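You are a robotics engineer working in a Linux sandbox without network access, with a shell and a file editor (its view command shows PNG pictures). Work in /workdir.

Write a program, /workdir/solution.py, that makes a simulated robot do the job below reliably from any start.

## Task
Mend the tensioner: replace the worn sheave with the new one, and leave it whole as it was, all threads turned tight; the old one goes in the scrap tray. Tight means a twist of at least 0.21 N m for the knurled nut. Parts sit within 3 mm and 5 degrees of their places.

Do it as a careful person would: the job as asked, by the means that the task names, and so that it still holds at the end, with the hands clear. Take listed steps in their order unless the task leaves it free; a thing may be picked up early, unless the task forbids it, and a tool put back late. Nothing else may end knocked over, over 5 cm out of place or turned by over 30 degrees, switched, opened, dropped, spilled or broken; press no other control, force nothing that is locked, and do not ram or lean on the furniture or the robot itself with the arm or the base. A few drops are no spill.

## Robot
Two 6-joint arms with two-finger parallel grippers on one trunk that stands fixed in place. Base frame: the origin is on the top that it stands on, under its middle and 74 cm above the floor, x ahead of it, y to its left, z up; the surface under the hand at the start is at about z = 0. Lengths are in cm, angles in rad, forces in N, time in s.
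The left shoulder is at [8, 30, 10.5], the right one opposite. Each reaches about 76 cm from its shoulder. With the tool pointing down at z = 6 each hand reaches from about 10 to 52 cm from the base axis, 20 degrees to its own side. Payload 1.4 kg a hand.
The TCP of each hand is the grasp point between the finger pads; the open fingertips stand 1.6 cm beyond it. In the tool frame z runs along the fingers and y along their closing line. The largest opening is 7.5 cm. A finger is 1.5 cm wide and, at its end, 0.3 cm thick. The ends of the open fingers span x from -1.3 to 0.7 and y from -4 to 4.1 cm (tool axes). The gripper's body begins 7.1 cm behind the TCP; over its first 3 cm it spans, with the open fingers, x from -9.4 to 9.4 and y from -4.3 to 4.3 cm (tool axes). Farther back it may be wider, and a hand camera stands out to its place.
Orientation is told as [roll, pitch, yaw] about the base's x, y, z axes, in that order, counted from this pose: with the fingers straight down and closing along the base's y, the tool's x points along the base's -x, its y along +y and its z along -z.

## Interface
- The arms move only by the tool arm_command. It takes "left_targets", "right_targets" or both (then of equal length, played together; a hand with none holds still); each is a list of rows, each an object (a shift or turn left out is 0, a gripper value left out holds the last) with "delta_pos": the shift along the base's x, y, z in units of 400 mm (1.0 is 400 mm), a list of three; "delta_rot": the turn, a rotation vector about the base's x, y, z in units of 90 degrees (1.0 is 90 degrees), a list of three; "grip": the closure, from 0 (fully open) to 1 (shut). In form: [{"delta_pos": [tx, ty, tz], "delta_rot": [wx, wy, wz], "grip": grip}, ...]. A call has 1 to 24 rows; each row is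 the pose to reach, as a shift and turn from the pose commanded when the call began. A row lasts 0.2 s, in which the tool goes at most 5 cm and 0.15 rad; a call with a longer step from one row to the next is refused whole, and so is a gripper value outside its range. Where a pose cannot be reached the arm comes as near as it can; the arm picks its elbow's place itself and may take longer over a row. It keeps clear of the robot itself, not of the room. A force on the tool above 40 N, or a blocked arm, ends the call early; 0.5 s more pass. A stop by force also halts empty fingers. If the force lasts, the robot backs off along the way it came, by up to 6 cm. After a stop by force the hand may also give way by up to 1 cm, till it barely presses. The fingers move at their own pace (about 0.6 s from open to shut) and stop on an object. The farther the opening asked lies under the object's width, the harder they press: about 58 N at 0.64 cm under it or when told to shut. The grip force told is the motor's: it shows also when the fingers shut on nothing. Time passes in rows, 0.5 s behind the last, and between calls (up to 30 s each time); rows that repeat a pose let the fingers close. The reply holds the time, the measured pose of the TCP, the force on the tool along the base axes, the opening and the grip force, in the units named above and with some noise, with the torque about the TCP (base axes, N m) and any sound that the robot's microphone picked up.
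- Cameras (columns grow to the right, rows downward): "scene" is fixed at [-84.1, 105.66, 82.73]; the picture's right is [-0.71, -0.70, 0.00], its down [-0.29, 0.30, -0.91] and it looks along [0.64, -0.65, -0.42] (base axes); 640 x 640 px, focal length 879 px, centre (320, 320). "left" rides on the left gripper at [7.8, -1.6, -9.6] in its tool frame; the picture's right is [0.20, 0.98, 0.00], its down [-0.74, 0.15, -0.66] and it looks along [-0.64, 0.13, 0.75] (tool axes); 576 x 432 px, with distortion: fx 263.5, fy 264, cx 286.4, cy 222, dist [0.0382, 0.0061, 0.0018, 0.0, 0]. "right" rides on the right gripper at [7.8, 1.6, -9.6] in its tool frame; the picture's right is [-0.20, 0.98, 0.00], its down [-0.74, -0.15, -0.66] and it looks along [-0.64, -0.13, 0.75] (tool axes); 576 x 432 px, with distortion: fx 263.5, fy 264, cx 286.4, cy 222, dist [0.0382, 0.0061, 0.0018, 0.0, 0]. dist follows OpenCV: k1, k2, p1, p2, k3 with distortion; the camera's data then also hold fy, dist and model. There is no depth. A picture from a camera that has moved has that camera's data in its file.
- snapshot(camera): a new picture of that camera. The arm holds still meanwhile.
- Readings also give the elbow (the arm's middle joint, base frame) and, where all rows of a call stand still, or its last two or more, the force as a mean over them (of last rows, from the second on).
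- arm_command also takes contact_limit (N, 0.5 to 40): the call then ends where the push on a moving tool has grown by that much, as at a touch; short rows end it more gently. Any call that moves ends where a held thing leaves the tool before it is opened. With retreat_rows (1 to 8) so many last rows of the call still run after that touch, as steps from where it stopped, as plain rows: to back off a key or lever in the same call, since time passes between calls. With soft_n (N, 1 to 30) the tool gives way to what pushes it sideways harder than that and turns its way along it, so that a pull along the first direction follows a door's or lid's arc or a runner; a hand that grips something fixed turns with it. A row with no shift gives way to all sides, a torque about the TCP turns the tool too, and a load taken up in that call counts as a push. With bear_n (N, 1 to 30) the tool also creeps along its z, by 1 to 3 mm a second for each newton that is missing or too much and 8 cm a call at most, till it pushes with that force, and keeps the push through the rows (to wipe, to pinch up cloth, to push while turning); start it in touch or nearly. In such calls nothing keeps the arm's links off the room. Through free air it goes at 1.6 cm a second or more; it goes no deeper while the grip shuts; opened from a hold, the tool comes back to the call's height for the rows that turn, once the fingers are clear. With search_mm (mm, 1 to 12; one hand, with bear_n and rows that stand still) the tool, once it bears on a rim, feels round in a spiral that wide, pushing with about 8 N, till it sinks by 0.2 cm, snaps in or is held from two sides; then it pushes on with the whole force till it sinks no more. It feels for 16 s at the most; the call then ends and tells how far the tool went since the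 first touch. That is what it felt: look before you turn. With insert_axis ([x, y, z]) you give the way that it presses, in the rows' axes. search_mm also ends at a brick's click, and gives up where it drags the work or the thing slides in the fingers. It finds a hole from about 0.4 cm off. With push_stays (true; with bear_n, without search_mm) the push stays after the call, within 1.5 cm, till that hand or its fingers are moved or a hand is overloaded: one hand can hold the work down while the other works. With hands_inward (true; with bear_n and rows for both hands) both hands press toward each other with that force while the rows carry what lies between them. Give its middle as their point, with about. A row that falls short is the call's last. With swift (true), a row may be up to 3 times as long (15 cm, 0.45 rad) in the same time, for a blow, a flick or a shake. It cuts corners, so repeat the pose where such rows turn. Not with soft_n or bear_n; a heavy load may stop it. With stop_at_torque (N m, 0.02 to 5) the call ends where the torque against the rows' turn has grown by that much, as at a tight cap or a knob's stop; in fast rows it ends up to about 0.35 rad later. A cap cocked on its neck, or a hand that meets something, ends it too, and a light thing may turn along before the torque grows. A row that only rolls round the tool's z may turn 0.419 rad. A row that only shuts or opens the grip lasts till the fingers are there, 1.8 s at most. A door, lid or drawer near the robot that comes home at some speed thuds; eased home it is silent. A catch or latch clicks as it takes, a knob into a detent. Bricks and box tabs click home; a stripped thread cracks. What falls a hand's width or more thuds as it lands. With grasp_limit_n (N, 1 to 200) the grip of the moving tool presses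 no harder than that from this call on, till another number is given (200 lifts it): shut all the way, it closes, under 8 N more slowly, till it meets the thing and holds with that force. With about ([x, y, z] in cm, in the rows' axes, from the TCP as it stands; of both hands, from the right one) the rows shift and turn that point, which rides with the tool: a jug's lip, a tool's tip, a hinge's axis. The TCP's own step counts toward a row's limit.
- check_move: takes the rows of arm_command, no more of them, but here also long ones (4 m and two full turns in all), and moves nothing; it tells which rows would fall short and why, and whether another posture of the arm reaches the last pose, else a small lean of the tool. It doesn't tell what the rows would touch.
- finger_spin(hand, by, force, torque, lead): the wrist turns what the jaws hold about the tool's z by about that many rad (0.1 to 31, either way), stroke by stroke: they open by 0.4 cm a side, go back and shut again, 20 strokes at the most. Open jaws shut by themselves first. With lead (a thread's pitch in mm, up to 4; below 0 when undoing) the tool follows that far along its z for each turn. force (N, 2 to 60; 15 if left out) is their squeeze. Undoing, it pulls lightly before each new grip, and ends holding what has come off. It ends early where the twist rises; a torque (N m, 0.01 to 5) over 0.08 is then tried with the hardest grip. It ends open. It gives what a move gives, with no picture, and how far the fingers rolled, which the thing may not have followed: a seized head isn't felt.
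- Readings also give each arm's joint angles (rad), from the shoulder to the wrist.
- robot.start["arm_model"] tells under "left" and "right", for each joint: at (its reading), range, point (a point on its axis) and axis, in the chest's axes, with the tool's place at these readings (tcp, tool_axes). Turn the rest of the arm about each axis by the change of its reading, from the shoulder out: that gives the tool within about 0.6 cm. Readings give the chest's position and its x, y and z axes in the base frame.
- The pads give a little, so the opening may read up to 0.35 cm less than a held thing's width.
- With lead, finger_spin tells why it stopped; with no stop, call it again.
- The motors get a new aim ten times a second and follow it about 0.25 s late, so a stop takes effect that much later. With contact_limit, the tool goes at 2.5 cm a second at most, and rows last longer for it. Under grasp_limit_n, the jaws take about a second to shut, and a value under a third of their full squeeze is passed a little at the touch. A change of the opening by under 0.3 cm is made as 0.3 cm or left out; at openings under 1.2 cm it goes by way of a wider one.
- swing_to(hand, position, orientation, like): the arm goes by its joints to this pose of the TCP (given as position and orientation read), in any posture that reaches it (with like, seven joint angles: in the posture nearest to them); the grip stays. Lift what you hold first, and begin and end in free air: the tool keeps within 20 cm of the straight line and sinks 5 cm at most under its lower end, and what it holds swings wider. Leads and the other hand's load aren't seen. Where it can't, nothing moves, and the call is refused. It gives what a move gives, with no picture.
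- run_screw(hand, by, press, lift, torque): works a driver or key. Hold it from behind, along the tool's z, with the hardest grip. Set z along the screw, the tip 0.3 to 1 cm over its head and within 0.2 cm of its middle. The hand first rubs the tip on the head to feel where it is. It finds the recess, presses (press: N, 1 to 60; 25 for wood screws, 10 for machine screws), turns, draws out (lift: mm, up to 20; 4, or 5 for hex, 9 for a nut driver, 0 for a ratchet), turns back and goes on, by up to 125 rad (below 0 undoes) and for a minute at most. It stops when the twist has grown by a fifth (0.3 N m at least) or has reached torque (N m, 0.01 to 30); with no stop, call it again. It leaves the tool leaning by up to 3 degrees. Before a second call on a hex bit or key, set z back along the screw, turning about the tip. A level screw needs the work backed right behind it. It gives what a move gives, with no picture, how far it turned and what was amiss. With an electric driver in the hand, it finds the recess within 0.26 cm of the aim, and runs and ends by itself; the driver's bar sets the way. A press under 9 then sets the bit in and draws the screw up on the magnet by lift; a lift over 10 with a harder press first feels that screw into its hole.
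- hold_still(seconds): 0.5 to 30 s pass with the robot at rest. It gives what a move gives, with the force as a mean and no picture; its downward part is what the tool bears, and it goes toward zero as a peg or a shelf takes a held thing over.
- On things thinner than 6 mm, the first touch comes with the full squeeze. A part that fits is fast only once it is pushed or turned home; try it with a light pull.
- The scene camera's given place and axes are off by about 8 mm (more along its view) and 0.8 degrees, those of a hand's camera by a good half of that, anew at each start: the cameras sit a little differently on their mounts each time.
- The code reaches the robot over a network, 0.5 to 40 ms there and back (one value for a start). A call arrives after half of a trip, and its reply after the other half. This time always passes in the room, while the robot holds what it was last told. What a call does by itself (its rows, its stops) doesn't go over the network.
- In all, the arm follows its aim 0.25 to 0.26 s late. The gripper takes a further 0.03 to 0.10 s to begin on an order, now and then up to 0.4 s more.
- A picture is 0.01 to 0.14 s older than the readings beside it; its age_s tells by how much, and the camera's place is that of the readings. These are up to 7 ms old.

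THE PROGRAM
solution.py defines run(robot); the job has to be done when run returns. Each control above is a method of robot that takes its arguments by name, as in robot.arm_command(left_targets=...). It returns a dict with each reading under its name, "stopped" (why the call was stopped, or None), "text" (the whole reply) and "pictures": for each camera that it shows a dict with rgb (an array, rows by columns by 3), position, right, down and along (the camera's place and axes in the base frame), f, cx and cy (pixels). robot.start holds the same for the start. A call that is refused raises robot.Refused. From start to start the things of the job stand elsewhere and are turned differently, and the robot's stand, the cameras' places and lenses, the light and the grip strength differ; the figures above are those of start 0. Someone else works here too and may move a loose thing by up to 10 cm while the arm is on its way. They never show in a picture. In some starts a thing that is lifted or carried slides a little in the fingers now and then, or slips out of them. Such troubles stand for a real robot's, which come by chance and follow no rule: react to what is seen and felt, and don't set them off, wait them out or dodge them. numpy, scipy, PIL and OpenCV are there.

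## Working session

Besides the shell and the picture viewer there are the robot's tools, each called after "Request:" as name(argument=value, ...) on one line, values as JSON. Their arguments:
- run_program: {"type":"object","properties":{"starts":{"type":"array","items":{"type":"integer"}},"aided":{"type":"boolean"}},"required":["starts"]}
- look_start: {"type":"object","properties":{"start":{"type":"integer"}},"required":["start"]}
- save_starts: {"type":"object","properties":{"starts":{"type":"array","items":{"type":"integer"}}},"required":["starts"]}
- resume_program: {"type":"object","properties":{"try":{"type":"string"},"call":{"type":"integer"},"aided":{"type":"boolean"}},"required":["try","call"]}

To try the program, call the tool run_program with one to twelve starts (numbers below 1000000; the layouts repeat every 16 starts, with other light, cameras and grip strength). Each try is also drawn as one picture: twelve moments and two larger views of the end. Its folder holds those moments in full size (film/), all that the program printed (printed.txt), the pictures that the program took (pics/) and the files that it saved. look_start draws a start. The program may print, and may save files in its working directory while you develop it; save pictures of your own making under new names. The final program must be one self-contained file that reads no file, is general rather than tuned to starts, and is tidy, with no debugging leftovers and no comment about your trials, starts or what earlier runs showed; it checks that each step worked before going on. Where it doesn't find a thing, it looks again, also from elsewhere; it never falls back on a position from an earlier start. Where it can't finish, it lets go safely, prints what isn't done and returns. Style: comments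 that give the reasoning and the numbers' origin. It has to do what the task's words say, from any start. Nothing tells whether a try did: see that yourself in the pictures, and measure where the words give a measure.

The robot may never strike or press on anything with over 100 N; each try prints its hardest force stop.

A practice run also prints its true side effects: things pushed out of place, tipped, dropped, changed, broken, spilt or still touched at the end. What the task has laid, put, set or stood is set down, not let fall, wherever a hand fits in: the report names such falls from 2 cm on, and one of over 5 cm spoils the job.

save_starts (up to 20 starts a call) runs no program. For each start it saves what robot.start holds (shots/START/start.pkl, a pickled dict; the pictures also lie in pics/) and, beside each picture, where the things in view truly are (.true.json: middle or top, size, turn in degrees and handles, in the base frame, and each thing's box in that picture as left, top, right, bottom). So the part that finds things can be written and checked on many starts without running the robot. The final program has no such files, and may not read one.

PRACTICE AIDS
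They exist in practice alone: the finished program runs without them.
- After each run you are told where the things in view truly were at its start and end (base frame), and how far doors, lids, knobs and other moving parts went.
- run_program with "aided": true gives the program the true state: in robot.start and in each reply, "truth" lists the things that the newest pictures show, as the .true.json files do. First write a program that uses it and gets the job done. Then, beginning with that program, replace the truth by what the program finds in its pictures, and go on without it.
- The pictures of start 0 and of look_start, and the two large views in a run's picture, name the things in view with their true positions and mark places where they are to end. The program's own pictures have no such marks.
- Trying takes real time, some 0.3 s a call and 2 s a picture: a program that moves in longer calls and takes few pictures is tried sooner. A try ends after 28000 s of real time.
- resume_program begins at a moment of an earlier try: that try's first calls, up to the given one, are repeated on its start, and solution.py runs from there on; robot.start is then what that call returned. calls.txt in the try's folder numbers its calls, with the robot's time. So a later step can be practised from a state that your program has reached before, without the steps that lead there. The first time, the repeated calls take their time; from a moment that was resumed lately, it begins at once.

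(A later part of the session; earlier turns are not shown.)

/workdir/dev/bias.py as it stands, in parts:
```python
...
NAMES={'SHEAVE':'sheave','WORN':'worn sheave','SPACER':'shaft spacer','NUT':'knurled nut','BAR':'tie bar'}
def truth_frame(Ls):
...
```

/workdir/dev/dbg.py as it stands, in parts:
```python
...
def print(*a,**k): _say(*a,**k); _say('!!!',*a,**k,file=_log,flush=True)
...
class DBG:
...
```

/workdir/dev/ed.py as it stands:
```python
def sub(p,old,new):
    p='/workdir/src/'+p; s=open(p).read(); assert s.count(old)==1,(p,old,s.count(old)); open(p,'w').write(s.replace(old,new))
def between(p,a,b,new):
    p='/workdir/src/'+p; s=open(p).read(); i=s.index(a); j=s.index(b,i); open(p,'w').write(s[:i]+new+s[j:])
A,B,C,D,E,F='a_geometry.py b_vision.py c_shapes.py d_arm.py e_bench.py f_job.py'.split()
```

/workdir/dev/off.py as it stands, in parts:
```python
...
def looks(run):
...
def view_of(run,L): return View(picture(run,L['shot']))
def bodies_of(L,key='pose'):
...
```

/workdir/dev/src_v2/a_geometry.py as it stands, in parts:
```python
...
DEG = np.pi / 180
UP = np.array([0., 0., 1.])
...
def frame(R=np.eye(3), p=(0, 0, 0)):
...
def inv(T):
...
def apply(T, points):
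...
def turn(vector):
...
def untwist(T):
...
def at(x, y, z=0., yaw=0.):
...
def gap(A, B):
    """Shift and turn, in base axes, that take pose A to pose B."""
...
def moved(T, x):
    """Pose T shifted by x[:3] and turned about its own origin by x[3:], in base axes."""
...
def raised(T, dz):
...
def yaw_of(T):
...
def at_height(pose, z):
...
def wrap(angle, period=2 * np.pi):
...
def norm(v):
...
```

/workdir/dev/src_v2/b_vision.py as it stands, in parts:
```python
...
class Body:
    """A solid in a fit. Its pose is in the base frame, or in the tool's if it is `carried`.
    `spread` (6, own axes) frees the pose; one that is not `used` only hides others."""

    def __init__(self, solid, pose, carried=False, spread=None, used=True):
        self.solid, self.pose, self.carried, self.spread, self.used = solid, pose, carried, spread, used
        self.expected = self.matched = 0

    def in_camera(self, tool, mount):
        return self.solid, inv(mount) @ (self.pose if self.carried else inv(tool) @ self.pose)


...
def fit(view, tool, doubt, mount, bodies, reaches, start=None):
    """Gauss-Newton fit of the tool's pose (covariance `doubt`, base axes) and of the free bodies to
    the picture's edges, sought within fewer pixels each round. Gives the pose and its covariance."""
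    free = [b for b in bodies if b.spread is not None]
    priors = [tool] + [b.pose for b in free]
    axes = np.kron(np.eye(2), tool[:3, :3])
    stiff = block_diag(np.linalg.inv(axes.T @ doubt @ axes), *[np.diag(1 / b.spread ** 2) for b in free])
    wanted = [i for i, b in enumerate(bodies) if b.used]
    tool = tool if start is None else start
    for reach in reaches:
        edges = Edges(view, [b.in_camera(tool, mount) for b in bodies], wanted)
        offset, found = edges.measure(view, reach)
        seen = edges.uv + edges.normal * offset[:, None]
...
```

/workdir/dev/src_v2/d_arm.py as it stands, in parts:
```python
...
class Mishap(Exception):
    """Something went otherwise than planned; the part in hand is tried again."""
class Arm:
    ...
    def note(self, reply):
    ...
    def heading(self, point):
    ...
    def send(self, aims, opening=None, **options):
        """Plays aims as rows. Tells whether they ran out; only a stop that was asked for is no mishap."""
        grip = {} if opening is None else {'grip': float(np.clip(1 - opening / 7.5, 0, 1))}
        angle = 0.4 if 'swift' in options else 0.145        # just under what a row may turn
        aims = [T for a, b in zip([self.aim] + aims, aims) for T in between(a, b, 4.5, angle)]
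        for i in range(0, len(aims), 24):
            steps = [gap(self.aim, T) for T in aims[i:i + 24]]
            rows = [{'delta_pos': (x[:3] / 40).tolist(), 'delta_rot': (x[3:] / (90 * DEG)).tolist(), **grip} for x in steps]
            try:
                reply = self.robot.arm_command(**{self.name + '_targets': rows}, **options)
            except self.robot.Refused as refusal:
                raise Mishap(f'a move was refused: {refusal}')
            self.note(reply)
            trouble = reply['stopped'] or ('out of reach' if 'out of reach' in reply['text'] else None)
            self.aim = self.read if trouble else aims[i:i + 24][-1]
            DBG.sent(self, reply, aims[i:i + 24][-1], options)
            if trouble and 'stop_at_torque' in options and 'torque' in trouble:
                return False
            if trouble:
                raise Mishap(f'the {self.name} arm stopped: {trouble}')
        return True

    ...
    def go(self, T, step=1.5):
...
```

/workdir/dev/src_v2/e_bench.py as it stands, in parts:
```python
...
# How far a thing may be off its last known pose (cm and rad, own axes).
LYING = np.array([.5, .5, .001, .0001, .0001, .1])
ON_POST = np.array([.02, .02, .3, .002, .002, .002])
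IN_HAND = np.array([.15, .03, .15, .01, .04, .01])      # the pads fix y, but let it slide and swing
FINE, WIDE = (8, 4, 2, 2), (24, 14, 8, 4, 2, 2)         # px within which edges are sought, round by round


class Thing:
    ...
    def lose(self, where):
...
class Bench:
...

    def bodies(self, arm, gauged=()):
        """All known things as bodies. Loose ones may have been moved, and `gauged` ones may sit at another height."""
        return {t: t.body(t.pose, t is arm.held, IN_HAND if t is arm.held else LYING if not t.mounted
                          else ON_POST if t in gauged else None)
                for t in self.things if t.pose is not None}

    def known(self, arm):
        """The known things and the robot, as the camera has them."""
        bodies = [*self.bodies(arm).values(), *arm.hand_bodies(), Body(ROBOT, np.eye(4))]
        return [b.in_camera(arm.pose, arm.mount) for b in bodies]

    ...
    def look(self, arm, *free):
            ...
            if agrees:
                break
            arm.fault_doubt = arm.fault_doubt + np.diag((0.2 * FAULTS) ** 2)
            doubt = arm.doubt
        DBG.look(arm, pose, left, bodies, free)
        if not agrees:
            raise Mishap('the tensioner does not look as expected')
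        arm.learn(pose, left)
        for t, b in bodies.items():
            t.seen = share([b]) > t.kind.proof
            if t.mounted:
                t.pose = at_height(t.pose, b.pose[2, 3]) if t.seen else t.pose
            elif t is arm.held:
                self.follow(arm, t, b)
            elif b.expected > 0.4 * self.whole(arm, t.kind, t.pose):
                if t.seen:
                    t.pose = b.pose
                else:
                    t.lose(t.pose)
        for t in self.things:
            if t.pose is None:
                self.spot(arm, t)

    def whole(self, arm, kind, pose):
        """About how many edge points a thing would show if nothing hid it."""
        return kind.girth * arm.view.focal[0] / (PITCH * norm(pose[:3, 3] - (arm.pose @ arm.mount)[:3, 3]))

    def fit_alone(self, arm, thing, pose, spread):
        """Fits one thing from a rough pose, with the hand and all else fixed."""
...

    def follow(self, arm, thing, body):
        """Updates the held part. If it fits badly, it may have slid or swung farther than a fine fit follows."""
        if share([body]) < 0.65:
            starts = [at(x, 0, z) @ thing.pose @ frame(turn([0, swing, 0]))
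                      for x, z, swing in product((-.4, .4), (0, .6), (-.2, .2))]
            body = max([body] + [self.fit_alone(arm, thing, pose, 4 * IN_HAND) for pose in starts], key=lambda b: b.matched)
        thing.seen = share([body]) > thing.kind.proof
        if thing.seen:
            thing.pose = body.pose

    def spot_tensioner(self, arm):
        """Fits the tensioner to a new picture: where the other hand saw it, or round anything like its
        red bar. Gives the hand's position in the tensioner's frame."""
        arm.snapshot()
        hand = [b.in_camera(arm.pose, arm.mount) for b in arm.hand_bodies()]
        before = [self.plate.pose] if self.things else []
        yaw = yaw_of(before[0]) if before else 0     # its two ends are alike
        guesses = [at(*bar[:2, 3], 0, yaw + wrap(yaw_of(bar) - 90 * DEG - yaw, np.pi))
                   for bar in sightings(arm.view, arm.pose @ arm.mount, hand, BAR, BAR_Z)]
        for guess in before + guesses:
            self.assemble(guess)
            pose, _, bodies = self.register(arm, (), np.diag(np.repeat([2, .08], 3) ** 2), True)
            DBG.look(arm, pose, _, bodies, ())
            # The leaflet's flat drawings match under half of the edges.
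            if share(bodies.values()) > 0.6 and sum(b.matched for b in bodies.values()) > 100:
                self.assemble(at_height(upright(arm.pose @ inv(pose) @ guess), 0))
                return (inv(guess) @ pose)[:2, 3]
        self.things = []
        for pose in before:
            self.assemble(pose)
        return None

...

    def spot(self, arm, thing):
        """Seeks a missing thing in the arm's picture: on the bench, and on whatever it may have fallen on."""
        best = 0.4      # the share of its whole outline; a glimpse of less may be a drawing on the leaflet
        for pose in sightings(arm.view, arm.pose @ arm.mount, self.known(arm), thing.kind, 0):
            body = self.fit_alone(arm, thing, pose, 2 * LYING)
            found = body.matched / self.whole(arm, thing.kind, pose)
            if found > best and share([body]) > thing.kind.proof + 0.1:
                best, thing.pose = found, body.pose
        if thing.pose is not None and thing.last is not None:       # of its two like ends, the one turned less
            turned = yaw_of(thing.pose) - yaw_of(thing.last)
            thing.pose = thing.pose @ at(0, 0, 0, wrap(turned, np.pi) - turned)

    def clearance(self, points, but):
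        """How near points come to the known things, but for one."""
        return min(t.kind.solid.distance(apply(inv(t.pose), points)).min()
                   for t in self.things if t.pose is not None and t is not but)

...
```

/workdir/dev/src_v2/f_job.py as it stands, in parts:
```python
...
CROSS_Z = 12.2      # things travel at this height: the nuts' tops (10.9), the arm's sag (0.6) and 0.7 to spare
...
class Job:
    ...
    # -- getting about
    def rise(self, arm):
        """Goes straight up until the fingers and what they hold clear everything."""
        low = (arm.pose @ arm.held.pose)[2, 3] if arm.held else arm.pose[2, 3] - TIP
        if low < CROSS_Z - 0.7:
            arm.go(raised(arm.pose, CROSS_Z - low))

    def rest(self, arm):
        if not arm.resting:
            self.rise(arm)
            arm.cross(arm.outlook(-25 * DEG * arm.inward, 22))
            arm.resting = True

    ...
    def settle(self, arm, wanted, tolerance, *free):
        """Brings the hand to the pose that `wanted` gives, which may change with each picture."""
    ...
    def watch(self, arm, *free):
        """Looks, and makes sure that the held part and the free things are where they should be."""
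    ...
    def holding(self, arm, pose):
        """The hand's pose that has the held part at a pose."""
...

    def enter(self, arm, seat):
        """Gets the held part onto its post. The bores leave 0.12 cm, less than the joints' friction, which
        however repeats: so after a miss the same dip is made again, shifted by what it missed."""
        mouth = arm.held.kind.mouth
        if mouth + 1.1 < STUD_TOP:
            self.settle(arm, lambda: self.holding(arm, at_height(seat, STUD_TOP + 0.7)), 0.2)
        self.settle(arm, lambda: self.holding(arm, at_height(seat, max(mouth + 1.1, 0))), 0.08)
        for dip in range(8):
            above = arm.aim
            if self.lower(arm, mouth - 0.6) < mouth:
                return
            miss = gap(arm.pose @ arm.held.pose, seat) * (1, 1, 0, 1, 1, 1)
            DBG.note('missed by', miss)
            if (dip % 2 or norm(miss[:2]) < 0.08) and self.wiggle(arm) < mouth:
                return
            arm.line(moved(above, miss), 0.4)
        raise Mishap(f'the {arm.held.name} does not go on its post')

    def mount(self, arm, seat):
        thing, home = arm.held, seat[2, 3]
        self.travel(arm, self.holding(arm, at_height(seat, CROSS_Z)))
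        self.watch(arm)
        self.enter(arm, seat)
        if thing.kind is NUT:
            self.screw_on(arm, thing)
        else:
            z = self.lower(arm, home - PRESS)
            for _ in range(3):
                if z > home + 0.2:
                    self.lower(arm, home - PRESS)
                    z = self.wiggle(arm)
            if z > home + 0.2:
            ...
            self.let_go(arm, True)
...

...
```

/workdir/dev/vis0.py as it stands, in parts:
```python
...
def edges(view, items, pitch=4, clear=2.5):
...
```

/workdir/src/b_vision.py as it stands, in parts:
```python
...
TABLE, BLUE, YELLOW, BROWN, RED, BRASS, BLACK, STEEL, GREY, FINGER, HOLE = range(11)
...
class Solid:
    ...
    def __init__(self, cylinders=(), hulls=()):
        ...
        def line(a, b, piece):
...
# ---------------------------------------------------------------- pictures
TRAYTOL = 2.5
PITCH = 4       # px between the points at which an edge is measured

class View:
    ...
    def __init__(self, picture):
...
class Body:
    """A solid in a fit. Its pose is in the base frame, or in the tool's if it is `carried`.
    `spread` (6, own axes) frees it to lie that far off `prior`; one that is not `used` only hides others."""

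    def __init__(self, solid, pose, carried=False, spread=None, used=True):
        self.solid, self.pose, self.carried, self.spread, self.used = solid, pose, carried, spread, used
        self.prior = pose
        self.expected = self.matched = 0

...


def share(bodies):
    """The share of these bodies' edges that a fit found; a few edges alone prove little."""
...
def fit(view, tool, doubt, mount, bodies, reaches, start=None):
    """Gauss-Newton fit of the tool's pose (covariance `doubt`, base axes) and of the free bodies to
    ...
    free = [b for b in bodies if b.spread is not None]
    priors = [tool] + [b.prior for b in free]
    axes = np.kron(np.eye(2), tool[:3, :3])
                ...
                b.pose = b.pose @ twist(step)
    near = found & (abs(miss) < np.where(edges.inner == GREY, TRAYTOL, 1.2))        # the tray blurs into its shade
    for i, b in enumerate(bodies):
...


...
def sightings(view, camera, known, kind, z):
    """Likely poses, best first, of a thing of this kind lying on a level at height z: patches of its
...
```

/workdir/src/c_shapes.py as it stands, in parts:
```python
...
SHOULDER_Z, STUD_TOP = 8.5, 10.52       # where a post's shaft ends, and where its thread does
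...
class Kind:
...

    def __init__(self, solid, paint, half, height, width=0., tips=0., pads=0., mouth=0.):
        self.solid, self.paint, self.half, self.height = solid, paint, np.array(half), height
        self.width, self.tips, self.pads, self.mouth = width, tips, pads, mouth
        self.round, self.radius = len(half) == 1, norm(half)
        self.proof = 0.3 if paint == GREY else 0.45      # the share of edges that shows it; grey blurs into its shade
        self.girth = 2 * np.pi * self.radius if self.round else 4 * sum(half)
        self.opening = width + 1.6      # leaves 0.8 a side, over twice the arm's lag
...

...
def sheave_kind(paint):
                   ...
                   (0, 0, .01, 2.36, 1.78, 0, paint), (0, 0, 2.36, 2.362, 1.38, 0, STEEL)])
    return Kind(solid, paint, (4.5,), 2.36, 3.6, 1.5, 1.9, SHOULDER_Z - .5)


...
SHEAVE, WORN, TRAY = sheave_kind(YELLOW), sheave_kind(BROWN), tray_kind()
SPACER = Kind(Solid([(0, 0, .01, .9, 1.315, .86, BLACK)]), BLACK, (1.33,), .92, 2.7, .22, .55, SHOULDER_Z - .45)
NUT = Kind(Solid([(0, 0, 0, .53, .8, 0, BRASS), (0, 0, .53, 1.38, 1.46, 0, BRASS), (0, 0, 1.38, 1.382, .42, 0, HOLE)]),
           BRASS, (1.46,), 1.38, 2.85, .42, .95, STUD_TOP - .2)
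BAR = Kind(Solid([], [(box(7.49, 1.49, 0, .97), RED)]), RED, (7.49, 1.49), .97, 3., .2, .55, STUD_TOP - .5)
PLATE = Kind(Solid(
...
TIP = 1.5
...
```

```bash
cd /workdir; cat > dev/ev3.py <<'EOF'
# in-hand estimates of the spacer / nut with different priors; truth from the aided state
exec(open('/workdir/dev/bias.py').read().split("if __name__")[0])
KIND=sys.argv[1]
for run in sys.argv[2:]:
    Ls=looks(run); c=truth_frame(Ls); taken=None; out=[]
    for L in Ls:
        h=[t for t in L['things'] if t['held'] and t['kind']==KIND]
        if not h: taken=None; continue
        t=h[0]
        if taken is None: taken=t['before']; out.append(None)
        W=L['things'][0]['pose']; v=view_of(run,L); row=[]
        for spread in ([.15,.03,.15,.01,.04,1e-5],[.03,.02,.25,.01,.03,1e-5],[1e-4]*6):
            bs=bodies_of(L); b=[x for x in bs if x.carried][0]; b.pose=b.prior=taken; b.spread=np.array(spread)
            for x in bs:
                if x is not b: x.spread=None
            pose,_=fit(v,L['pose'],L['doubt'],L['mount'],bs,FINE)
            H=inv(W)@pose; mid=apply(H@b.pose,[0,0,globals()[KIND].height/2])
            tr=[x for x in L['truth'] or [] if x['name']==NAMES[KIND] and norm(np.array(x['centre'])-c-mid)<1.5]
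            d=untwist(inv(taken)@b.pose)
            row.append(f"{d[[0,2]]} sw {d[4]/DEG:5.1f} {b.matched:2}/{b.expected:2}"+(f" err {(turn(-yaw_of(H)*UP)@(mid-(np.array(tr[0]['centre'])-c)))}" if tr else ''))
        out.append(f"{L['n']} t{tr[0]['tilt'] if tr else '?'} "+' | '.join(row))
    print(run); print('\n'.join(o or '--' for o in out[:int(os.environ.get('N',24))]))
EOF
python dev/ev3.py SPACER runs/030_start2 runs/030_start8 runs/025_start0
```

```text
runs/030_start2
--
91 t0 [ 0.05 -0.02] sw  -0.7 50/51 err [ 0.07 -0.03 -0.03] | [0.01 0.02] sw  -0.4 49/50 err [ 0.03 -0.02  0.01] | [0. 0.] sw   0.0 48/49 err [ 0.03 -0.02 -0.01]
92 t2 [ 0.06 -0.03] sw  -0.6 55/55 err [ 0.02  0.01 -0.  ] | [0.01 0.03] sw  -0.2 55/55 err [-0.03  0.02  0.05] | [0. 0.] sw   0.0 55/55 err [-0.03  0.02  0.03]
93 t3 [ 0.06 -0.03] sw  -0.6 55/55 err [0.04 0.   0.02] | [0.01 0.03] sw  -0.2 55/55 err [-0.01  0.01  0.08] | [0. 0.] sw   0.0 55/55 err [-0.02  0.01  0.05]
94 t3 [ 0.05 -0.01] sw  -0.4 54/55 err [-0.06 -0.06  0.03] | [0.01 0.03] sw  -0.1 54/55 err [-0.09 -0.06  0.07] | [0. 0.] sw   0.0 55/55 err [-0.1  -0.05  0.04]
95 t3 [ 0.04 -0.  ] sw  -0.4 55/55 err [-0.06 -0.07  0.04] | [0.   0.03] sw  -0.2 55/55 err [-0.09 -0.06  0.07] | [0. 0.] sw   0.0 55/55 err [-0.1  -0.06  0.05]
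--
144 t0 [-0.05 -0.04] sw  -1.1 53/53 err [ 0.12 -0.01 -0.03] | [-0.01 -0.08] sw  -1.2 53/53 err [ 0.15 -0.01 -0.07] | [-0. -0.] sw  -0.0 31/52 err [0.17 0.   0.01]
145 t2 [-0.05 -0.04] sw  -1.1 52/52 err [ 0.12 -0.02 -0.09] | [-0.01 -0.08] sw  -1.2 51/52 err [ 0.16 -0.02 -0.13] | [-0. -0.] sw  -0.0 26/49 err [ 0.18 -0.   -0.05]
146 t3 [-0.05 -0.04] sw  -1.1 48/48 err [ 0.17 -0.03 -0.07] | [-0.01 -0.08] sw  -1.2 48/48 err [ 0.21 -0.03 -0.12] | [-0. -0.] sw  -0.0 30/45 err [ 0.23 -0.02 -0.04]
147 t3 [-0.08 -0.02] sw  -0.3 31/31 err [ 0.15  0.01 -0.12] | [-0.01 -0.08] sw  -0.5 30/30 err [ 0.21  0.02 -0.19] | [-0. -0.] sw  -0.0 19/29 err [ 0.23  0.02 -0.1 ]
148 t1 [-0.08 -0.02] sw  -0.4 31/31 err [ 0.19 -0.02 -0.11] | [-0.01 -0.08] sw  -0.6 31/31 err [ 0.25 -0.02 -0.17] | [-0. -0.] sw   0.0 19/28 err [ 0.27 -0.01 -0.09]
149 t1 [-0.08 -0.02] sw  -0.5 31/31 err [ 0.18 -0.02 -0.11] | [-0.01 -0.08] sw  -0.6 31/31 err [ 0.25 -0.02 -0.17] | [-0. -0.] sw   0.0 18/28 err [ 0.26 -0.01 -0.09]
150 t1 [-0.08 -0.02] sw  -0.4 30/30 err [ 0.18 -0.05 -0.05] | [-0.01 -0.08] sw  -0.7 30/30 err [ 0.25 -0.05 -0.12] | [-0. -0.] sw  -0.0 20/29 err [ 0.26 -0.03 -0.04]
151 t1 [-0.06 -0.03] sw   0.0  9/ 9 err [ 0.19 -0.03 -0.13] | [-0.   -0.09] sw  -0.0  9/ 9 err [ 0.25 -0.03 -0.18] | [-0. -0.] sw   0.0  5/ 7 err [ 0.25 -0.02 -0.1 ]
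160 t15 [-0.05 -0.05] sw   0.0  8/ 8 err [ 0.1   0.04 -0.13] | [-0.   -0.09] sw  -0.0  8/ 8 err [ 0.13  0.04 -0.18] | [-0. -0.] sw   0.0  5/ 8 err [ 0.16  0.05 -0.09]
161 t14 [-0.04 -0.04] sw  -0.0  8/ 8 err [ 0.17 -0.02 -0.09] | [-0.   -0.07] sw  -0.0  8/ 8 err [ 0.2  -0.02 -0.13] | [-0. -0.] sw   0.0  8/ 8 err [ 0.22 -0.02 -0.06]
162 t12 [-0.04 -0.03] sw  -0.0  8/ 8 err [ 0.17 -0.02 -0.11] | [-0.   -0.06] sw  -0.0  8/ 8 err [ 0.19 -0.01 -0.15] | [-0. -0.] sw   0.0  8/ 8 err [ 0.21 -0.01 -0.09]
171 t3 [0.03 0.03] sw  -0.3  8/ 8 err [ 0.16 -0.03 -0.09] | [0.   0.05] sw  -0.1  8/ 8 err [ 0.14 -0.03 -0.06] | [0. 0.] sw  -0.0  7/ 8 err [ 0.13 -0.03 -0.11]
180 t1 [-0.04 -0.03] sw  -0.2  8/ 8 err [ 0.18 -0.03 -0.15] | [-0.   -0.06] sw  -0.1  8/ 8 err [ 0.21 -0.03 -0.18] | [-0. -0.] sw   0.0  7/ 8 err [ 0.23 -0.02 -0.13]
runs/030_start8
--
96 t1 [0.11 0.01] sw  -0.9 53/53 err [ 0.1  -0.05 -0.04] | [0.01 0.11] sw  -0.3 53/53 err [ 0.   -0.03  0.06] | [0. 0.] sw   0.0 13/53 err [-0.01 -0.03 -0.05]
97 t3 [ 0.13 -0.  ] sw  -1.0 54/54 err [ 0.09  0.01 -0.09] | [0.01 0.12] sw  -0.4 53/54 err [-0.02  0.02  0.05] | [0. 0.] sw   0.0 16/56 err [-0.03  0.03 -0.08]
98 t3 [ 0.13 -0.01] sw  -0.8 56/56 err [ 0.11  0.09 -0.1 ] | [0.01 0.12] sw  -0.2 56/56 err [0.   0.1  0.03] | [0. 0.] sw   0.0 17/56 err [-0.02  0.1  -0.08]
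99 t3 [0.12 0.01] sw  -0.6 56/56 err [ 0.09  0.1  -0.07] | [0.01 0.12] sw  -0.0 56/56 err [-0.    0.11  0.05] | [0. 0.] sw   0.0 16/56 err [-0.02  0.11 -0.07]
100 t3 [0.09 0.03] sw   0.2 42/56 err [ 0.03  0.1  -0.06] | [0.01 0.1 ] sw   0.8 42/56 err [-0.04  0.11  0.02] | [0. 0.] sw   0.0 14/56 err [-0.06  0.11 -0.08]
--
149 t1 [ 0.06 -0.1 ] sw  -1.0 55/55 err [ 0.13 -0.04 -0.02] | [ 0.01 -0.05] sw  -0.6 54/55 err [ 0.08 -0.04  0.03] | [-0. -0.] sw  -0.0 53/54 err [ 0.08 -0.03  0.08]
150 t1 [-0.01 -0.14] sw  -1.0 49/50 err [ 0.07  0.   -0.04] | [ 0.   -0.16] sw  -0.9 48/49 err [ 0.08  0.01 -0.06] | [-0. -0.] sw  -0.0 17/54 err [0.09 0.01 0.09]
151 t2 [-0.02 -0.13] sw  -1.6 49/49 err [ 0.12 -0.02  0.03] | [-0.   -0.16] sw  -1.3 49/49 err [ 0.14 -0.01 -0.  ] | [-0. -0.] sw  -0.0 14/51 err [ 0.16 -0.01  0.16]
152 t3 [-0.04 -0.12] sw  -0.1 28/29 err [ 0.11 -0.   -0.02] | [-0.   -0.17] sw  -0.3 28/29 err [ 0.14 -0.01 -0.07] | [-0. -0.] sw  -0.0  9/29 err [0.16 0.   0.1 ]
161 t2 [-0.04 -0.12] sw   0.1 29/30 err [ 0.02 -0.03 -0.03] | [-0.   -0.16] sw  -0.1 29/30 err [ 0.05 -0.03 -0.08] | [-0. -0.] sw  -0.0  8/30 err [ 0.07 -0.03  0.09]
162 t2 [-0.05 -0.12] sw   0.2 31/31 err [ 0.08 -0.05 -0.01] | [-0.   -0.16] sw  -0.1 30/30 err [ 0.12 -0.06 -0.06] | [-0. -0.] sw  -0.0 10/32 err [ 0.14 -0.05  0.1 ]
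163 t2 [-0.05 -0.12] sw   0.2 30/30 err [ 0.09 -0.08 -0.04] | [-0.   -0.16] sw  -0.1 30/30 err [ 0.13 -0.08 -0.09] | [-0. -0.] sw  -0.0 11/31 err [ 0.14 -0.07  0.08]
164 t2 [-0.08 -0.1 ] sw  -0.1  9/ 9 err [-0.03 -0.01  0.01] | [-0.   -0.17] sw  -0.1  8/ 9 err [ 0.04 -0.01 -0.07] | [-0. -0.] sw   0.0  1/ 9 err [ 0.05 -0.02  0.1 ]
173 t17 [-0.07 -0.12] sw  -0.0  9/ 9 err [0.01 0.04 0.05] | [-0.   -0.18] sw  -0.0  8/ 8 err [ 0.06  0.04 -0.03] | [-0. -0.] sw   0.0  0/10 err [0.12 0.04 0.14]
182 t17 [-0.09 -0.11] sw   0.1  8/ 8 err [-0.01  0.04  0.  ] | [-0.   -0.19] sw  -0.0  8/ 8 err [ 0.04  0.04 -0.1 ] | [-0. -0.] sw   0.0  0/ 8 err [0.1  0.04 0.08]
191 t17 [-0.08 -0.11] sw   0.0  8/ 8 err [-0.01  0.04 -0.  ] | [-0.   -0.19] sw   0.0  8/ 8 err [ 0.04  0.04 -0.1 ] | [-0. -0.] sw   0.0  0/ 8 err [0.1  0.04 0.07]
200 t16 [-0.09 -0.1 ] sw  -0.0  8/ 8 err [ 0.06 -0.   -0.01] | [-0.   -0.19] sw  -0.0  8/ 8 err [ 0.12 -0.01 -0.11] | [-0. -0.] sw   0.0  0/ 8 err [ 0.18 -0.    0.07]
201 t16 [-0.09 -0.1 ] sw  -0.0  8/ 8 err [ 0.06 -0.   -0.01] | [-0.   -0.19] sw  -0.0  8/ 8 err [ 0.12 -0.01 -0.12] | [-0. -0.] sw   0.0  0/ 8 err [ 0.17 -0.01  0.06]
210 t17 [-0.09 -0.1 ] sw  -0.0  8/ 8 err [-0.02  0.04 -0.  ] | [-0.   -0.18] sw  -0.0  8/ 8 err [ 0.04  0.04 -0.1 ] | [-0. -0.] sw   0.0  0/ 8 err [0.09 0.04 0.07]
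211 t17 [-0.09 -0.11] sw  -0.0  8/ 8 err [-0.02  0.05 -0.01] | [-0.   -0.19] sw  -0.0  8/ 8 err [ 0.04  0.04 -0.11] | [-0. -0.] sw   0.0  0/ 8 err [0.09 0.05 0.07]
212 t16 [-0.09 -0.1 ] sw  -0.0  8/ 8 err [-0.03  0.05 -0.01] | [-0.   -0.19] sw  -0.0  8/ 8 err [ 0.03  0.04 -0.11] | [-0. -0.] sw   0.0  0/ 8 err [0.09 0.04 0.06]
runs/025_start0
--
91 t0 [-0.07 -0.12] sw  -0.2 53/53 err [-0.03  0.07  0.04] | [-0.01 -0.18] sw  -0.5 52/53 err [ 0.03  0.06 -0.03] | [-0. -0.] sw  -0.0  0/51 err [0.04 0.07 0.15]
92 t1 [-0.05 -0.13] sw  -0.2 53/54 err [-0.02 -0.03 -0.05] | [-0.01 -0.18] sw  -0.4 53/54 err [ 0.03 -0.03 -0.1 ] | [-0. -0.] sw  -0.0  0/53 err [ 0.04 -0.02  0.09]
93 t1 [-0.06 -0.13] sw  -0.3 54/55 err [-0.06  0.02  0.01] | [-0.01 -0.18] sw  -0.5 54/55 err [-0.02  0.02 -0.04] | [-0. -0.] sw  -0.0  1/53 err [-0.    0.03  0.14]
94 t2 [-0.06 -0.13] sw  -0.2 56/56 err [ 0.03 -0.   -0.02] | [-0.01 -0.18] sw  -0.5 56/56 err [ 0.08 -0.   -0.07] | [-0. -0.] sw  -0.0  0/54 err [0.1  0.01 0.11]
95 t2 [-0.06 -0.12] sw  -0.4 49/56 err [-0.08  0.05 -0.02] | [-0.01 -0.18] sw  -0.8 48/56 err [-0.03  0.05 -0.08] | [-0. -0.] sw  -0.0  0/54 err [-0.01  0.06  0.1 ]
--
126 t1 [-0.08 -0.07] sw  -0.6 56/56 err [ 0.05 -0.01  0.02] | [-0.01 -0.14] sw  -1.0 58/58 err [ 0.12 -0.02 -0.05] | [-0. -0.] sw  -0.0  4/57 err [ 0.14 -0.    0.09]
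127 t1 [-0.09 -0.07] sw  -0.5 53/53 err [ 0.03  0.01 -0.08] | [-0.01 -0.15] sw  -0.9 55/55 err [ 0.1   0.01 -0.15] | [-0. -0.] sw  -0.0  3/55 err [ 0.12  0.02 -0.01]
128 t2 [-0.09 -0.07] sw  -0.4 43/44 err [ 0.06 -0.06 -0.09] | [-0.01 -0.15] sw  -1.0 45/46 err [ 0.13 -0.06 -0.17] | [-0. -0.] sw  -0.0  4/52 err [ 0.16 -0.05 -0.02]
129 t1 [-0.12 -0.05] sw   0.2 30/30 err [-0.   -0.05 -0.02] | [-0.01 -0.15] sw  -0.5 33/33 err [ 0.1  -0.05 -0.12] | [-0. -0.] sw  -0.0  2/33 err [ 0.12 -0.04  0.02]
130 t1 [-0.12 -0.05] sw   0.2 31/32 err [-0.03 -0.02 -0.01] | [-0.01 -0.14] sw  -0.3 33/34 err [ 0.07 -0.03 -0.11] | [-0. -0.] sw  -0.0  4/33 err [ 0.09 -0.01  0.04]
131 t1 [-0.09 -0.07] sw  -0.0  9/ 9 err [ 0.04  0.03 -0.04] | [-0.   -0.15] sw  -0.0 10/10 err [ 0.12  0.03 -0.12] | [-0. -0.] sw   0.0  1/11 err [0.13 0.04 0.03]
132 t1 [-0.09 -0.08] sw   0.0  9/ 9 err [ 0.01  0.03 -0.09] | [-0.   -0.15] sw  -0.0 10/10 err [ 0.09  0.03 -0.17] | [-0. -0.] sw   0.0  1/10 err [ 0.1   0.03 -0.02]
```

```bash
cd /workdir; python dev/zoom.py 030_start8 151 152 163 164 173 191
```

```text
(no output)
```

View /workdir/pics/m.png

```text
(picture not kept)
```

```bash
cd /workdir; grep -h truth runs/030_start2/log.txt | grep -o 'sheave \[30[^;]*' | tail -5; echo; grep -h truth runs/030_start8/log.txt | grep -o 'sheave \[30[^;]*' | tail -4; cat > dev/ev4.py <<'EOF'
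# hand pose with the mounted parts fixed / floating, spacer in hand
exec(open('/workdir/dev/bias.py').read().split("if __name__")[0])
KIND='SPACER'
for run in sys.argv[1:]:
    Ls=looks(run); c=truth_frame(Ls); taken=None; print(run)
    for L in Ls:
        h=[t for t in L['things'] if t['held'] and t['kind']==KIND]
        if not h: taken=None; continue
        t=h[0]
        if taken is None: taken=t['before']; k=0
        k+=1
        if k>7: continue
        W=L['things'][0]['pose']; v=view_of(run,L); row=[]
        for mode in (0,1,2):
            bs=bodies_of(L); b=[x for x in bs if x.carried][0]; b.pose=b.prior=taken; b.spread=np.array([.1,.02,.2,.01,.03,1e-5])
            for x,tt in zip(bs,L['things']):
                if x is not b: x.spread=None
                if tt['mounted'] and (mode==1 and tt['name']=='new sheave' or mode==2 and tt['name']!='plate'): x.spread=np.array([.07,.07,.03,.002,.002,1e-5])
            pose,D=fit(v,L['prior'],L['doubt'],L['mount'],bs,FINE)
            H=inv(W)@pose; mid=apply(H@b.pose,[0,0,globals()[KIND].height/2])
            tr=[x for x in L['truth'] or [] if x['name']==NAMES[KIND] and norm(np.array(x['centre'])-c-mid)<1.5]
            ns=[untwist(inv(x.prior)@x.pose)[:3] for x,tt in zip(bs,L['things']) if tt['name']=='new sheave' and tt['mounted']]
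            if tr: row.append(f"err {(turn(-yaw_of(H)*UP)@(mid-(np.array(tr[0]['centre'])-c)))} sd {np.sqrt(D[0,0]):.2f} "+(f'new {ns[0]}' if ns and mode else ''))
        print(L['n'],*row,sep=' | ')
EOF
python dev/ev4.py runs/030_start2 runs/030_start8 runs/025_start0
```

```text
sheave [30.5, -10.5, 10.5] y158.0 t2
sheave [30.5, -10.5, 8.9] y158.0 t2
sheave [30.5, -10.5, 6.3] y158.0 t2
sheave [30.5, -10.5, 6.3] y158.0 t0
sheave [30.5, -10.5, 6.3] y158.0 t1

sheave [30.5, -15.5, 10.3] y-82.0 t2
sheave [30.5, -15.5, 8.4] y-83.0 t3
sheave [30.5, -15.5, 6.4] y-83.0 t2
sheave [30.5, -15.5, 6.3] y-83.0 t0
runs/030_start2
91 | err [ 0.06 -0.02 -0.02] sd 0.02  | err [ 0.06 -0.02 -0.02] sd 0.02  | err [ 0.05 -0.   -0.  ] sd 0.03 
92 | err [0.01 0.01 0.01] sd 0.02  | err [0.01 0.01 0.01] sd 0.02  | err [0.   0.01 0.01] sd 0.02 
93 | err [0.03 0.   0.04] sd 0.02  | err [0.03 0.   0.04] sd 0.02  | err [0.03 0.01 0.03] sd 0.02 
94 | err [-0.06 -0.06  0.04] sd 0.01  | err [-0.06 -0.06  0.04] sd 0.01  | err [-0.06 -0.06  0.04] sd 0.01 
95 | err [-0.07 -0.07  0.05] sd 0.01  | err [-0.07 -0.07  0.05] sd 0.01  | err [-0.07 -0.06  0.05] sd 0.01 
144 | err [ 0.11 -0.   -0.03] sd 0.03  | err [ 0.11  0.   -0.03] sd 0.03 new [-0.02  0.    0.  ] | err [ 0.11 -0.   -0.03] sd 0.03 new [-0.02  0.    0.  ]
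145 | err [ 0.11 -0.01 -0.1 ] sd 0.02  | err [ 0.1   0.01 -0.11] sd 0.03 new [-0.05  0.    0.01] | err [ 0.08  0.03 -0.11] sd 0.03 new [-0.06  0.01  0.01]
146 | err [ 0.17 -0.02 -0.08] sd 0.02  | err [ 0.15  0.   -0.09] sd 0.03 new [-0.05  0.    0.01] | err [ 0.13  0.02 -0.09] sd 0.03 new [-0.07  0.01  0.01]
147 | err [ 0.16  0.02 -0.15] sd 0.02  | err [ 0.13  0.04 -0.15] sd 0.02 new [-0.05 -0.    0.  ] | err [ 0.12  0.07 -0.14] sd 0.03 new [-0.07  0.01  0.  ]
148 | err [ 0.19 -0.01 -0.13] sd 0.02  | err [ 0.17 -0.   -0.14] sd 0.02 new [-0.05 -0.   -0.  ] | err [ 0.16  0.02 -0.14] sd 0.03 new [-0.07  0.    0.  ]
149 | err [ 0.19 -0.02 -0.13] sd 0.02  | err [ 0.17 -0.01 -0.14] sd 0.02 new [-0.04 -0.   -0.  ] | err [ 0.16  0.02 -0.14] sd 0.03 new [-0.06  0.    0.  ]
150 | err [ 0.19 -0.04 -0.07] sd 0.02  | err [ 0.17 -0.03 -0.09] sd 0.02 new [-0.04 -0.01 -0.  ] | err [ 0.15 -0.01 -0.08] sd 0.03 new [-0.06 -0.    0.  ]
runs/030_start8
96 | err [ 0.06 -0.04 -0.01] sd 0.02  | err [ 0.06 -0.04 -0.01] sd 0.02  | err [ 0.04 -0.03  0.  ] sd 0.04 
97 | err [ 0.05  0.02 -0.04] sd 0.01  | err [ 0.05  0.02 -0.04] sd 0.01  | err [ 0.05  0.02 -0.05] sd 0.01 
98 | err [ 0.07  0.09 -0.05] sd 0.01  | err [ 0.07  0.09 -0.05] sd 0.01  | err [ 0.07  0.1  -0.06] sd 0.01 
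99 | err [ 0.06  0.1  -0.03] sd 0.00  | err [ 0.06  0.1  -0.03] sd 0.00  | err [ 0.06  0.1  -0.03] sd 0.00 
100 | err [ 0.    0.1  -0.03] sd 0.00  | err [ 0.    0.1  -0.03] sd 0.00  | err [ 0.01  0.1  -0.04] sd 0.00 
149 | err [ 0.11 -0.03 -0.01] sd 0.03  | err [ 0.11 -0.04 -0.02] sd 0.03 new [-0.02 -0.01 -0.  ] | err [ 0.11 -0.03 -0.02] sd 0.03 new [-0.03 -0.01 -0.  ]
150 | err [ 0.06  0.02 -0.06] sd 0.02  | err [ 0.04  0.02 -0.07] sd 0.03 new [-0.05 -0.    0.02] | err [ 0.01  0.03 -0.07] sd 0.03 new [-0.08 -0.01  0.02]
151 | err [ 0.12 -0.01  0.01] sd 0.02  | err [ 0.1  0.  -0. ] sd 0.03 new [-0.05 -0.01  0.02] | err [ 0.07  0.01 -0.  ] sd 0.03 new [-0.08 -0.01  0.02]
152 | err [ 0.11  0.   -0.04] sd 0.02  | err [ 0.09  0.02 -0.05] sd 0.02 new [-0.05  0.    0.02] | err [ 0.06  0.03 -0.04] sd 0.02 new [-0.07  0.    0.02]
161 | err [ 0.02 -0.02 -0.06] sd 0.02  | err [ 0.01 -0.01 -0.07] sd 0.02 new [-0.06  0.    0.02] | err [-0.02 -0.   -0.07] sd 0.03 new [-0.08 -0.    0.02]
162 | err [ 0.08 -0.05 -0.02] sd 0.02  | err [ 0.07 -0.03 -0.04] sd 0.02 new [-0.05  0.    0.01] | err [ 0.04 -0.01 -0.03] sd 0.03 new [-0.07  0.01  0.02]
163 | err [ 0.09 -0.07 -0.06] sd 0.02  | err [ 0.08 -0.06 -0.07] sd 0.02 new [-0.05  0.    0.02] | err [ 0.04 -0.04 -0.06] sd 0.03 new [-0.07  0.    0.02]
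runs/025_start0
91 | err [-0.    0.06  0.01] sd 0.02  | err [-0.    0.06  0.01] sd 0.02  | err [0.   0.06 0.01] sd 0.03 
92 | err [-0.01 -0.02 -0.06] sd 0.03  | err [-0.01 -0.02 -0.06] sd 0.03  | err [-0.01 -0.02 -0.06] sd 0.03 
93 | err [-0.04  0.02 -0.01] sd 0.03  | err [-0.04  0.02 -0.01] sd 0.03  | err [-0.04  0.02 -0.01] sd 0.03 
94 | err [ 0.04  0.   -0.04] sd 0.03  | err [ 0.04  0.   -0.04] sd 0.03  | err [ 0.04  0.   -0.03] sd 0.03 
95 | err [-0.06  0.05 -0.04] sd 0.04  | err [-0.06  0.05 -0.04] sd 0.04  | err [-0.06  0.05 -0.04] sd 0.05 
126 | err [ 0.06 -0.01 -0.01] sd 0.03  | err [ 0.08  0.   -0.01] sd 0.03 new [-0.01  0.02  0.  ] | err [ 0.07  0.   -0.01] sd 0.03 new [-0.01  0.03  0.  ]
127 | err [ 0.05  0.01 -0.1 ] sd 0.02  | err [ 0.04  0.03 -0.11] sd 0.03 new [-0.02 -0.    0.  ] | err [ 0.05  0.02 -0.11] sd 0.03 new [-0.02  0.    0.  ]
128 | err [ 0.08 -0.06 -0.11] sd 0.02  | err [ 0.07 -0.04 -0.12] sd 0.03 new [-0.02  0.   -0.01] | err [ 0.07 -0.04 -0.12] sd 0.03 new [-0.01  0.   -0.  ]
129 | err [ 0.03 -0.04 -0.06] sd 0.02  | err [ 0.02 -0.02 -0.06] sd 0.02 new [-0.03 -0.   -0.01] | err [ 0.02 -0.03 -0.06] sd 0.03 new [-0.03 -0.   -0.  ]
130 | err [ 0.   -0.02 -0.04] sd 0.02  | err [-0.    0.   -0.06] sd 0.02 new [-0.03  0.   -0.  ] | err [ 0.   -0.   -0.05] sd 0.03 new [-0.02  0.   -0.  ]
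131 | err [ 0.08  0.03 -0.08] sd 0.01  | err [ 0.07  0.05 -0.09] sd 0.02 new [-0.02  0.01 -0.  ] | err [ 0.07  0.05 -0.08] sd 0.02 new [-0.02  0.01 -0.  ]
132 | err [ 0.05  0.03 -0.13] sd 0.01  | err [ 0.05  0.05 -0.13] sd 0.02 new [-0.02  0.02  0.  ] | err [ 0.05  0.05 -0.13] sd 0.02 new [-0.02  0.02  0.01]
```

```bash
cd /workdir; cat > /tmp/e2.py <<'EOF'
exec(open('/workdir/dev/ed.py').read())
sub(B,"TRAYTOL = 2.5\n","")
sub(B,"np.where(edges.inner == GREY, TRAYTOL, 1.2))        # the tray blurs into its shade","np.where(edges.inner == GREY, 2.5, 1.2))     # px; the tray blurs into its shade")
sub(B,"""    def __init__(self, solid, pose, carried=False, spread=None, used=True):
        self.solid, self.pose, self.carried, self.spread, self.used = solid, pose, carried, spread, used
        self.prior = pose
""","""    def __init__(self, solid, pose, carried=False, spread=None, used=True):
        self.solid, self.pose, self.carried, self.spread, self.used = solid, pose, carried, spread, used
""")
sub(B,"priors = [tool] + [b.prior for b in free]","priors = [tool] + [b.pose for b in free]")
sub(B,"frees it to lie that far off `prior`; one","frees the pose; one")
sub(C,"(0, 0, .01, .9, 1.315, .86, BLACK)","(0, 0, .01, .9, 1.305, .855, BLACK)")
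sub(C,"""        self.proof = 0.3 if paint == GREY else 0.45      # the share of edges that shows it; grey blurs into its shade
""","")
sub(C,"""the touch at height `pads`. Below the height `mouth` it has found its way onto a post.\"\"\"""",
"""the touch at height `pads`. If it misses its post, it comes to stand at the height `rim`.\"\"\"""")
sub(C,"pads=0., mouth=0.):","pads=0., rim=0.):")
sub(C,"self.width, self.tips, self.pads, self.mouth = width, tips, pads, mouth","self.width, self.tips, self.pads, self.rim = width, tips, pads, rim")
sub(C,"1.9, SHOULDER_Z - .5)","1.9, SHOULDER_Z)")
sub(C,".55, SHOULDER_Z - .45)",".55, SHOULDER_Z)")
sub(C,".95, STUD_TOP - .2)",".95, STUD_TOP)")
sub(C,".55, STUD_TOP - .5)",".55, STUD_TOP)")

sub(D,"""            if trouble:
                raise""","""            if reply['stopped'] or trouble and norm(gap(self.read, aims[i:i + 24][-1])[:3]) > 1:
                raise""")

between(E,"LYING =","FINE, WIDE","""LYING = np.array([.5, .5, .001, .0001, .0001, .1])
SEATED = np.array([.07, .07, .02, .002, .002, .005])    # the bores leave 0.11 cm
ON_POST = np.array([.05, .05, .3, .002, .002, .005])
IN_HAND = np.array([.12, .02, .2, .01, .03, .01])       # the pads fix y, but let it slide and swing
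PROOF = 0.45        # the share of its edges that shows a thing; a right fit finds over 0.6, a wrong one under 0.3
""")
between(E,"    def bodies(self","    def known(",'''    def bodies(self, arm, gauged=()):
        """All known things as bodies. Loose ones may have been moved, and `gauged` ones may sit at another height."""
        def spread(t):
            if t.mounted:
                return None if t is self.plate else ON_POST if t in gauged else SEATED
            return IN_HAND if t is arm.held else LYING

        return {t: t.body(t.pose, t is arm.held, spread(t)) for t in self.things if t.pose is not None}

''')
between(E,"        for t, b in bodies.items():\n            t.seen","    def whole(",'''        for t, b in bodies.items():
            t.seen = share([b]) > PROOF
            if t is arm.held:
                self.follow(arm, t, b)
            elif t.mounted:
                if t.seen and t in free:
                    t.pose = at_height(t.pose, b.pose[2, 3])
            elif b.expected > 0.4 * self.whole(arm, t.kind, t.pose):
                if t.seen:
                    t.pose = b.pose
                if not t.seen or t in free and share([b]) < 0.6:
                    t.lose(t.pose)
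                    self.spot(arm, t, b if t.seen else None)
        for t in self.things:
            if t.pose is None and t not in bodies:
                self.spot(arm, t)

''')
between(E,"    def follow(","    def spot_tensioner",'''    def follow(self, arm, thing, body):
        """Updates the held part. If it fits badly, it may have slid or swung farther than a fine fit follows."""
        if body.matched < 0.65 * body.expected - 5:
            starts = [at(x, 0, z) @ thing.pose @ frame(turn([0, swing, 0]))
                      for x, z, swing in product((-.4, .4), (0, .6), (-.2, .2))]
            other = max((self.fit_alone(arm, thing, pose, 4 * IN_HAND) for pose in starts), key=lambda b: b.matched)
            if share([other]) > max(0.6, share([body]) + 0.15):
                body = other
        thing.seen = share([body]) > PROOF
        if thing.seen and body.matched > 20:        # fewer points don't tell its distance
            thing.pose = body.pose

''')
between(E,"    def spot(self","    def clearance",'''    def spot(self, arm, thing, body=None):
        """Seeks a missing thing in the arm's picture, unless a doubtful fit, `body`, remains the best."""
        found = [] if body is None else [body]
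        for pose in sightings(arm.view, arm.pose @ arm.mount, self.known(arm), thing.kind, 0):
            other = self.fit_alone(arm, thing, pose, 2 * LYING)
            # A glimpse of under 0.4 of the outline may be a drawing on the leaflet.
            if other.matched > 0.4 * self.whole(arm, thing.kind, pose) and share([other]) > PROOF + 0.1:
                found.append(other)
        thing.seen = bool(found)
        if found:
            thing.pose = max(found, key=lambda b: b.matched).pose
            if thing.last is not None:      # of its two like ends, the one turned less
                turned = yaw_of(thing.pose) - yaw_of(thing.last)
                thing.pose = thing.pose @ at(0, 0, 0, wrap(turned, np.pi) - turned)

''')

between(F,"    def rise(","    def rest(",'''    def rise(self, arm):
        """Goes up until the fingers and what they hold clear everything, leaning outward if the reach needs it."""
        low = (arm.pose @ arm.held.pose)[2, 3] if arm.held else arm.pose[2, 3] - TIP
        if low < CROSS_Z - 0.7:
            top, axis = raised(arm.pose, CROSS_Z - low), turn(arm.heading(arm.pose[:, 3]) * UP)[:, 1]
            poses = [moved(top, np.r_[0, 0, 0, -lean * DEG * axis]) for lean in range(0, 25, 3)]
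            arm.go(next(filter(arm.reaches, poses), top))

''')
between(F,"    def enter(","    def mount(",'''    def sink(self, arm, z):
        """Lowers the held part to a height, unless it touches: after a step of 0.2 cm that the hand hardly
        follows it presses with under 4 N, and a spacer swings in the fingers only from 6 N on."""
        for _ in range(12):
            before = arm.read[2, 3]
            if (arm.pose @ arm.held.pose)[2, 3] < z:
                break
            arm.send([raised(arm.aim, -0.2)])
            if before - arm.read[2, 3] < 0.07 and (arm.pose @ arm.held.pose)[2, 3] < arm.held.kind.rim + 0.3:
                break
        self.watch(arm)
        return (arm.pose @ arm.held.pose)[2, 3]

    def enter(self, arm, seat):
        """Gets the held part onto its post. The bores leave 0.11 cm, less than the joints' friction, which
        however repeats: so after a miss the same dip is made again, shifted by what it missed. If that
        fails too, the dips search round, first along the camera's view, in which it sees least well."""
        rim = arm.held.kind.rim
        depth = 0.2 if arm.held.kind is NUT else 0.4        # a nut's thread begins 0.3 inside
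        if rim < STUD_TOP:
            self.settle(arm, lambda: self.holding(arm, at_height(seat, STUD_TOP + 0.7)), 0.2)
        self.settle(arm, lambda: self.holding(arm, at_height(seat, rim + 1)), 0.08)
        for x, y in 0.13 * np.array([(0, 0), (1, 0), (-1, 0), (0, 1), (0, -1), (2, 0), (-2, 0), (0, 0)]):
            above = arm.aim
            arm.line(raised(above, -0.7), 0.35)
            if self.sink(arm, rim - depth - 0.1) < rim - depth:
                return
            miss = gap(arm.pose @ arm.held.pose, seat @ at(x, y)) * (1, 1, 0, 1, 1, 1)
            DBG.note('missed by', miss)
            arm.line(moved(above, miss), 0.4)
            self.watch(arm)
        raise Mishap(f'the {arm.held.name} does not go on its post')

''')
EOF
python /tmp/e2.py; grep -n 'proof\|mouth' src/*.py
```

```text
(no output)
```

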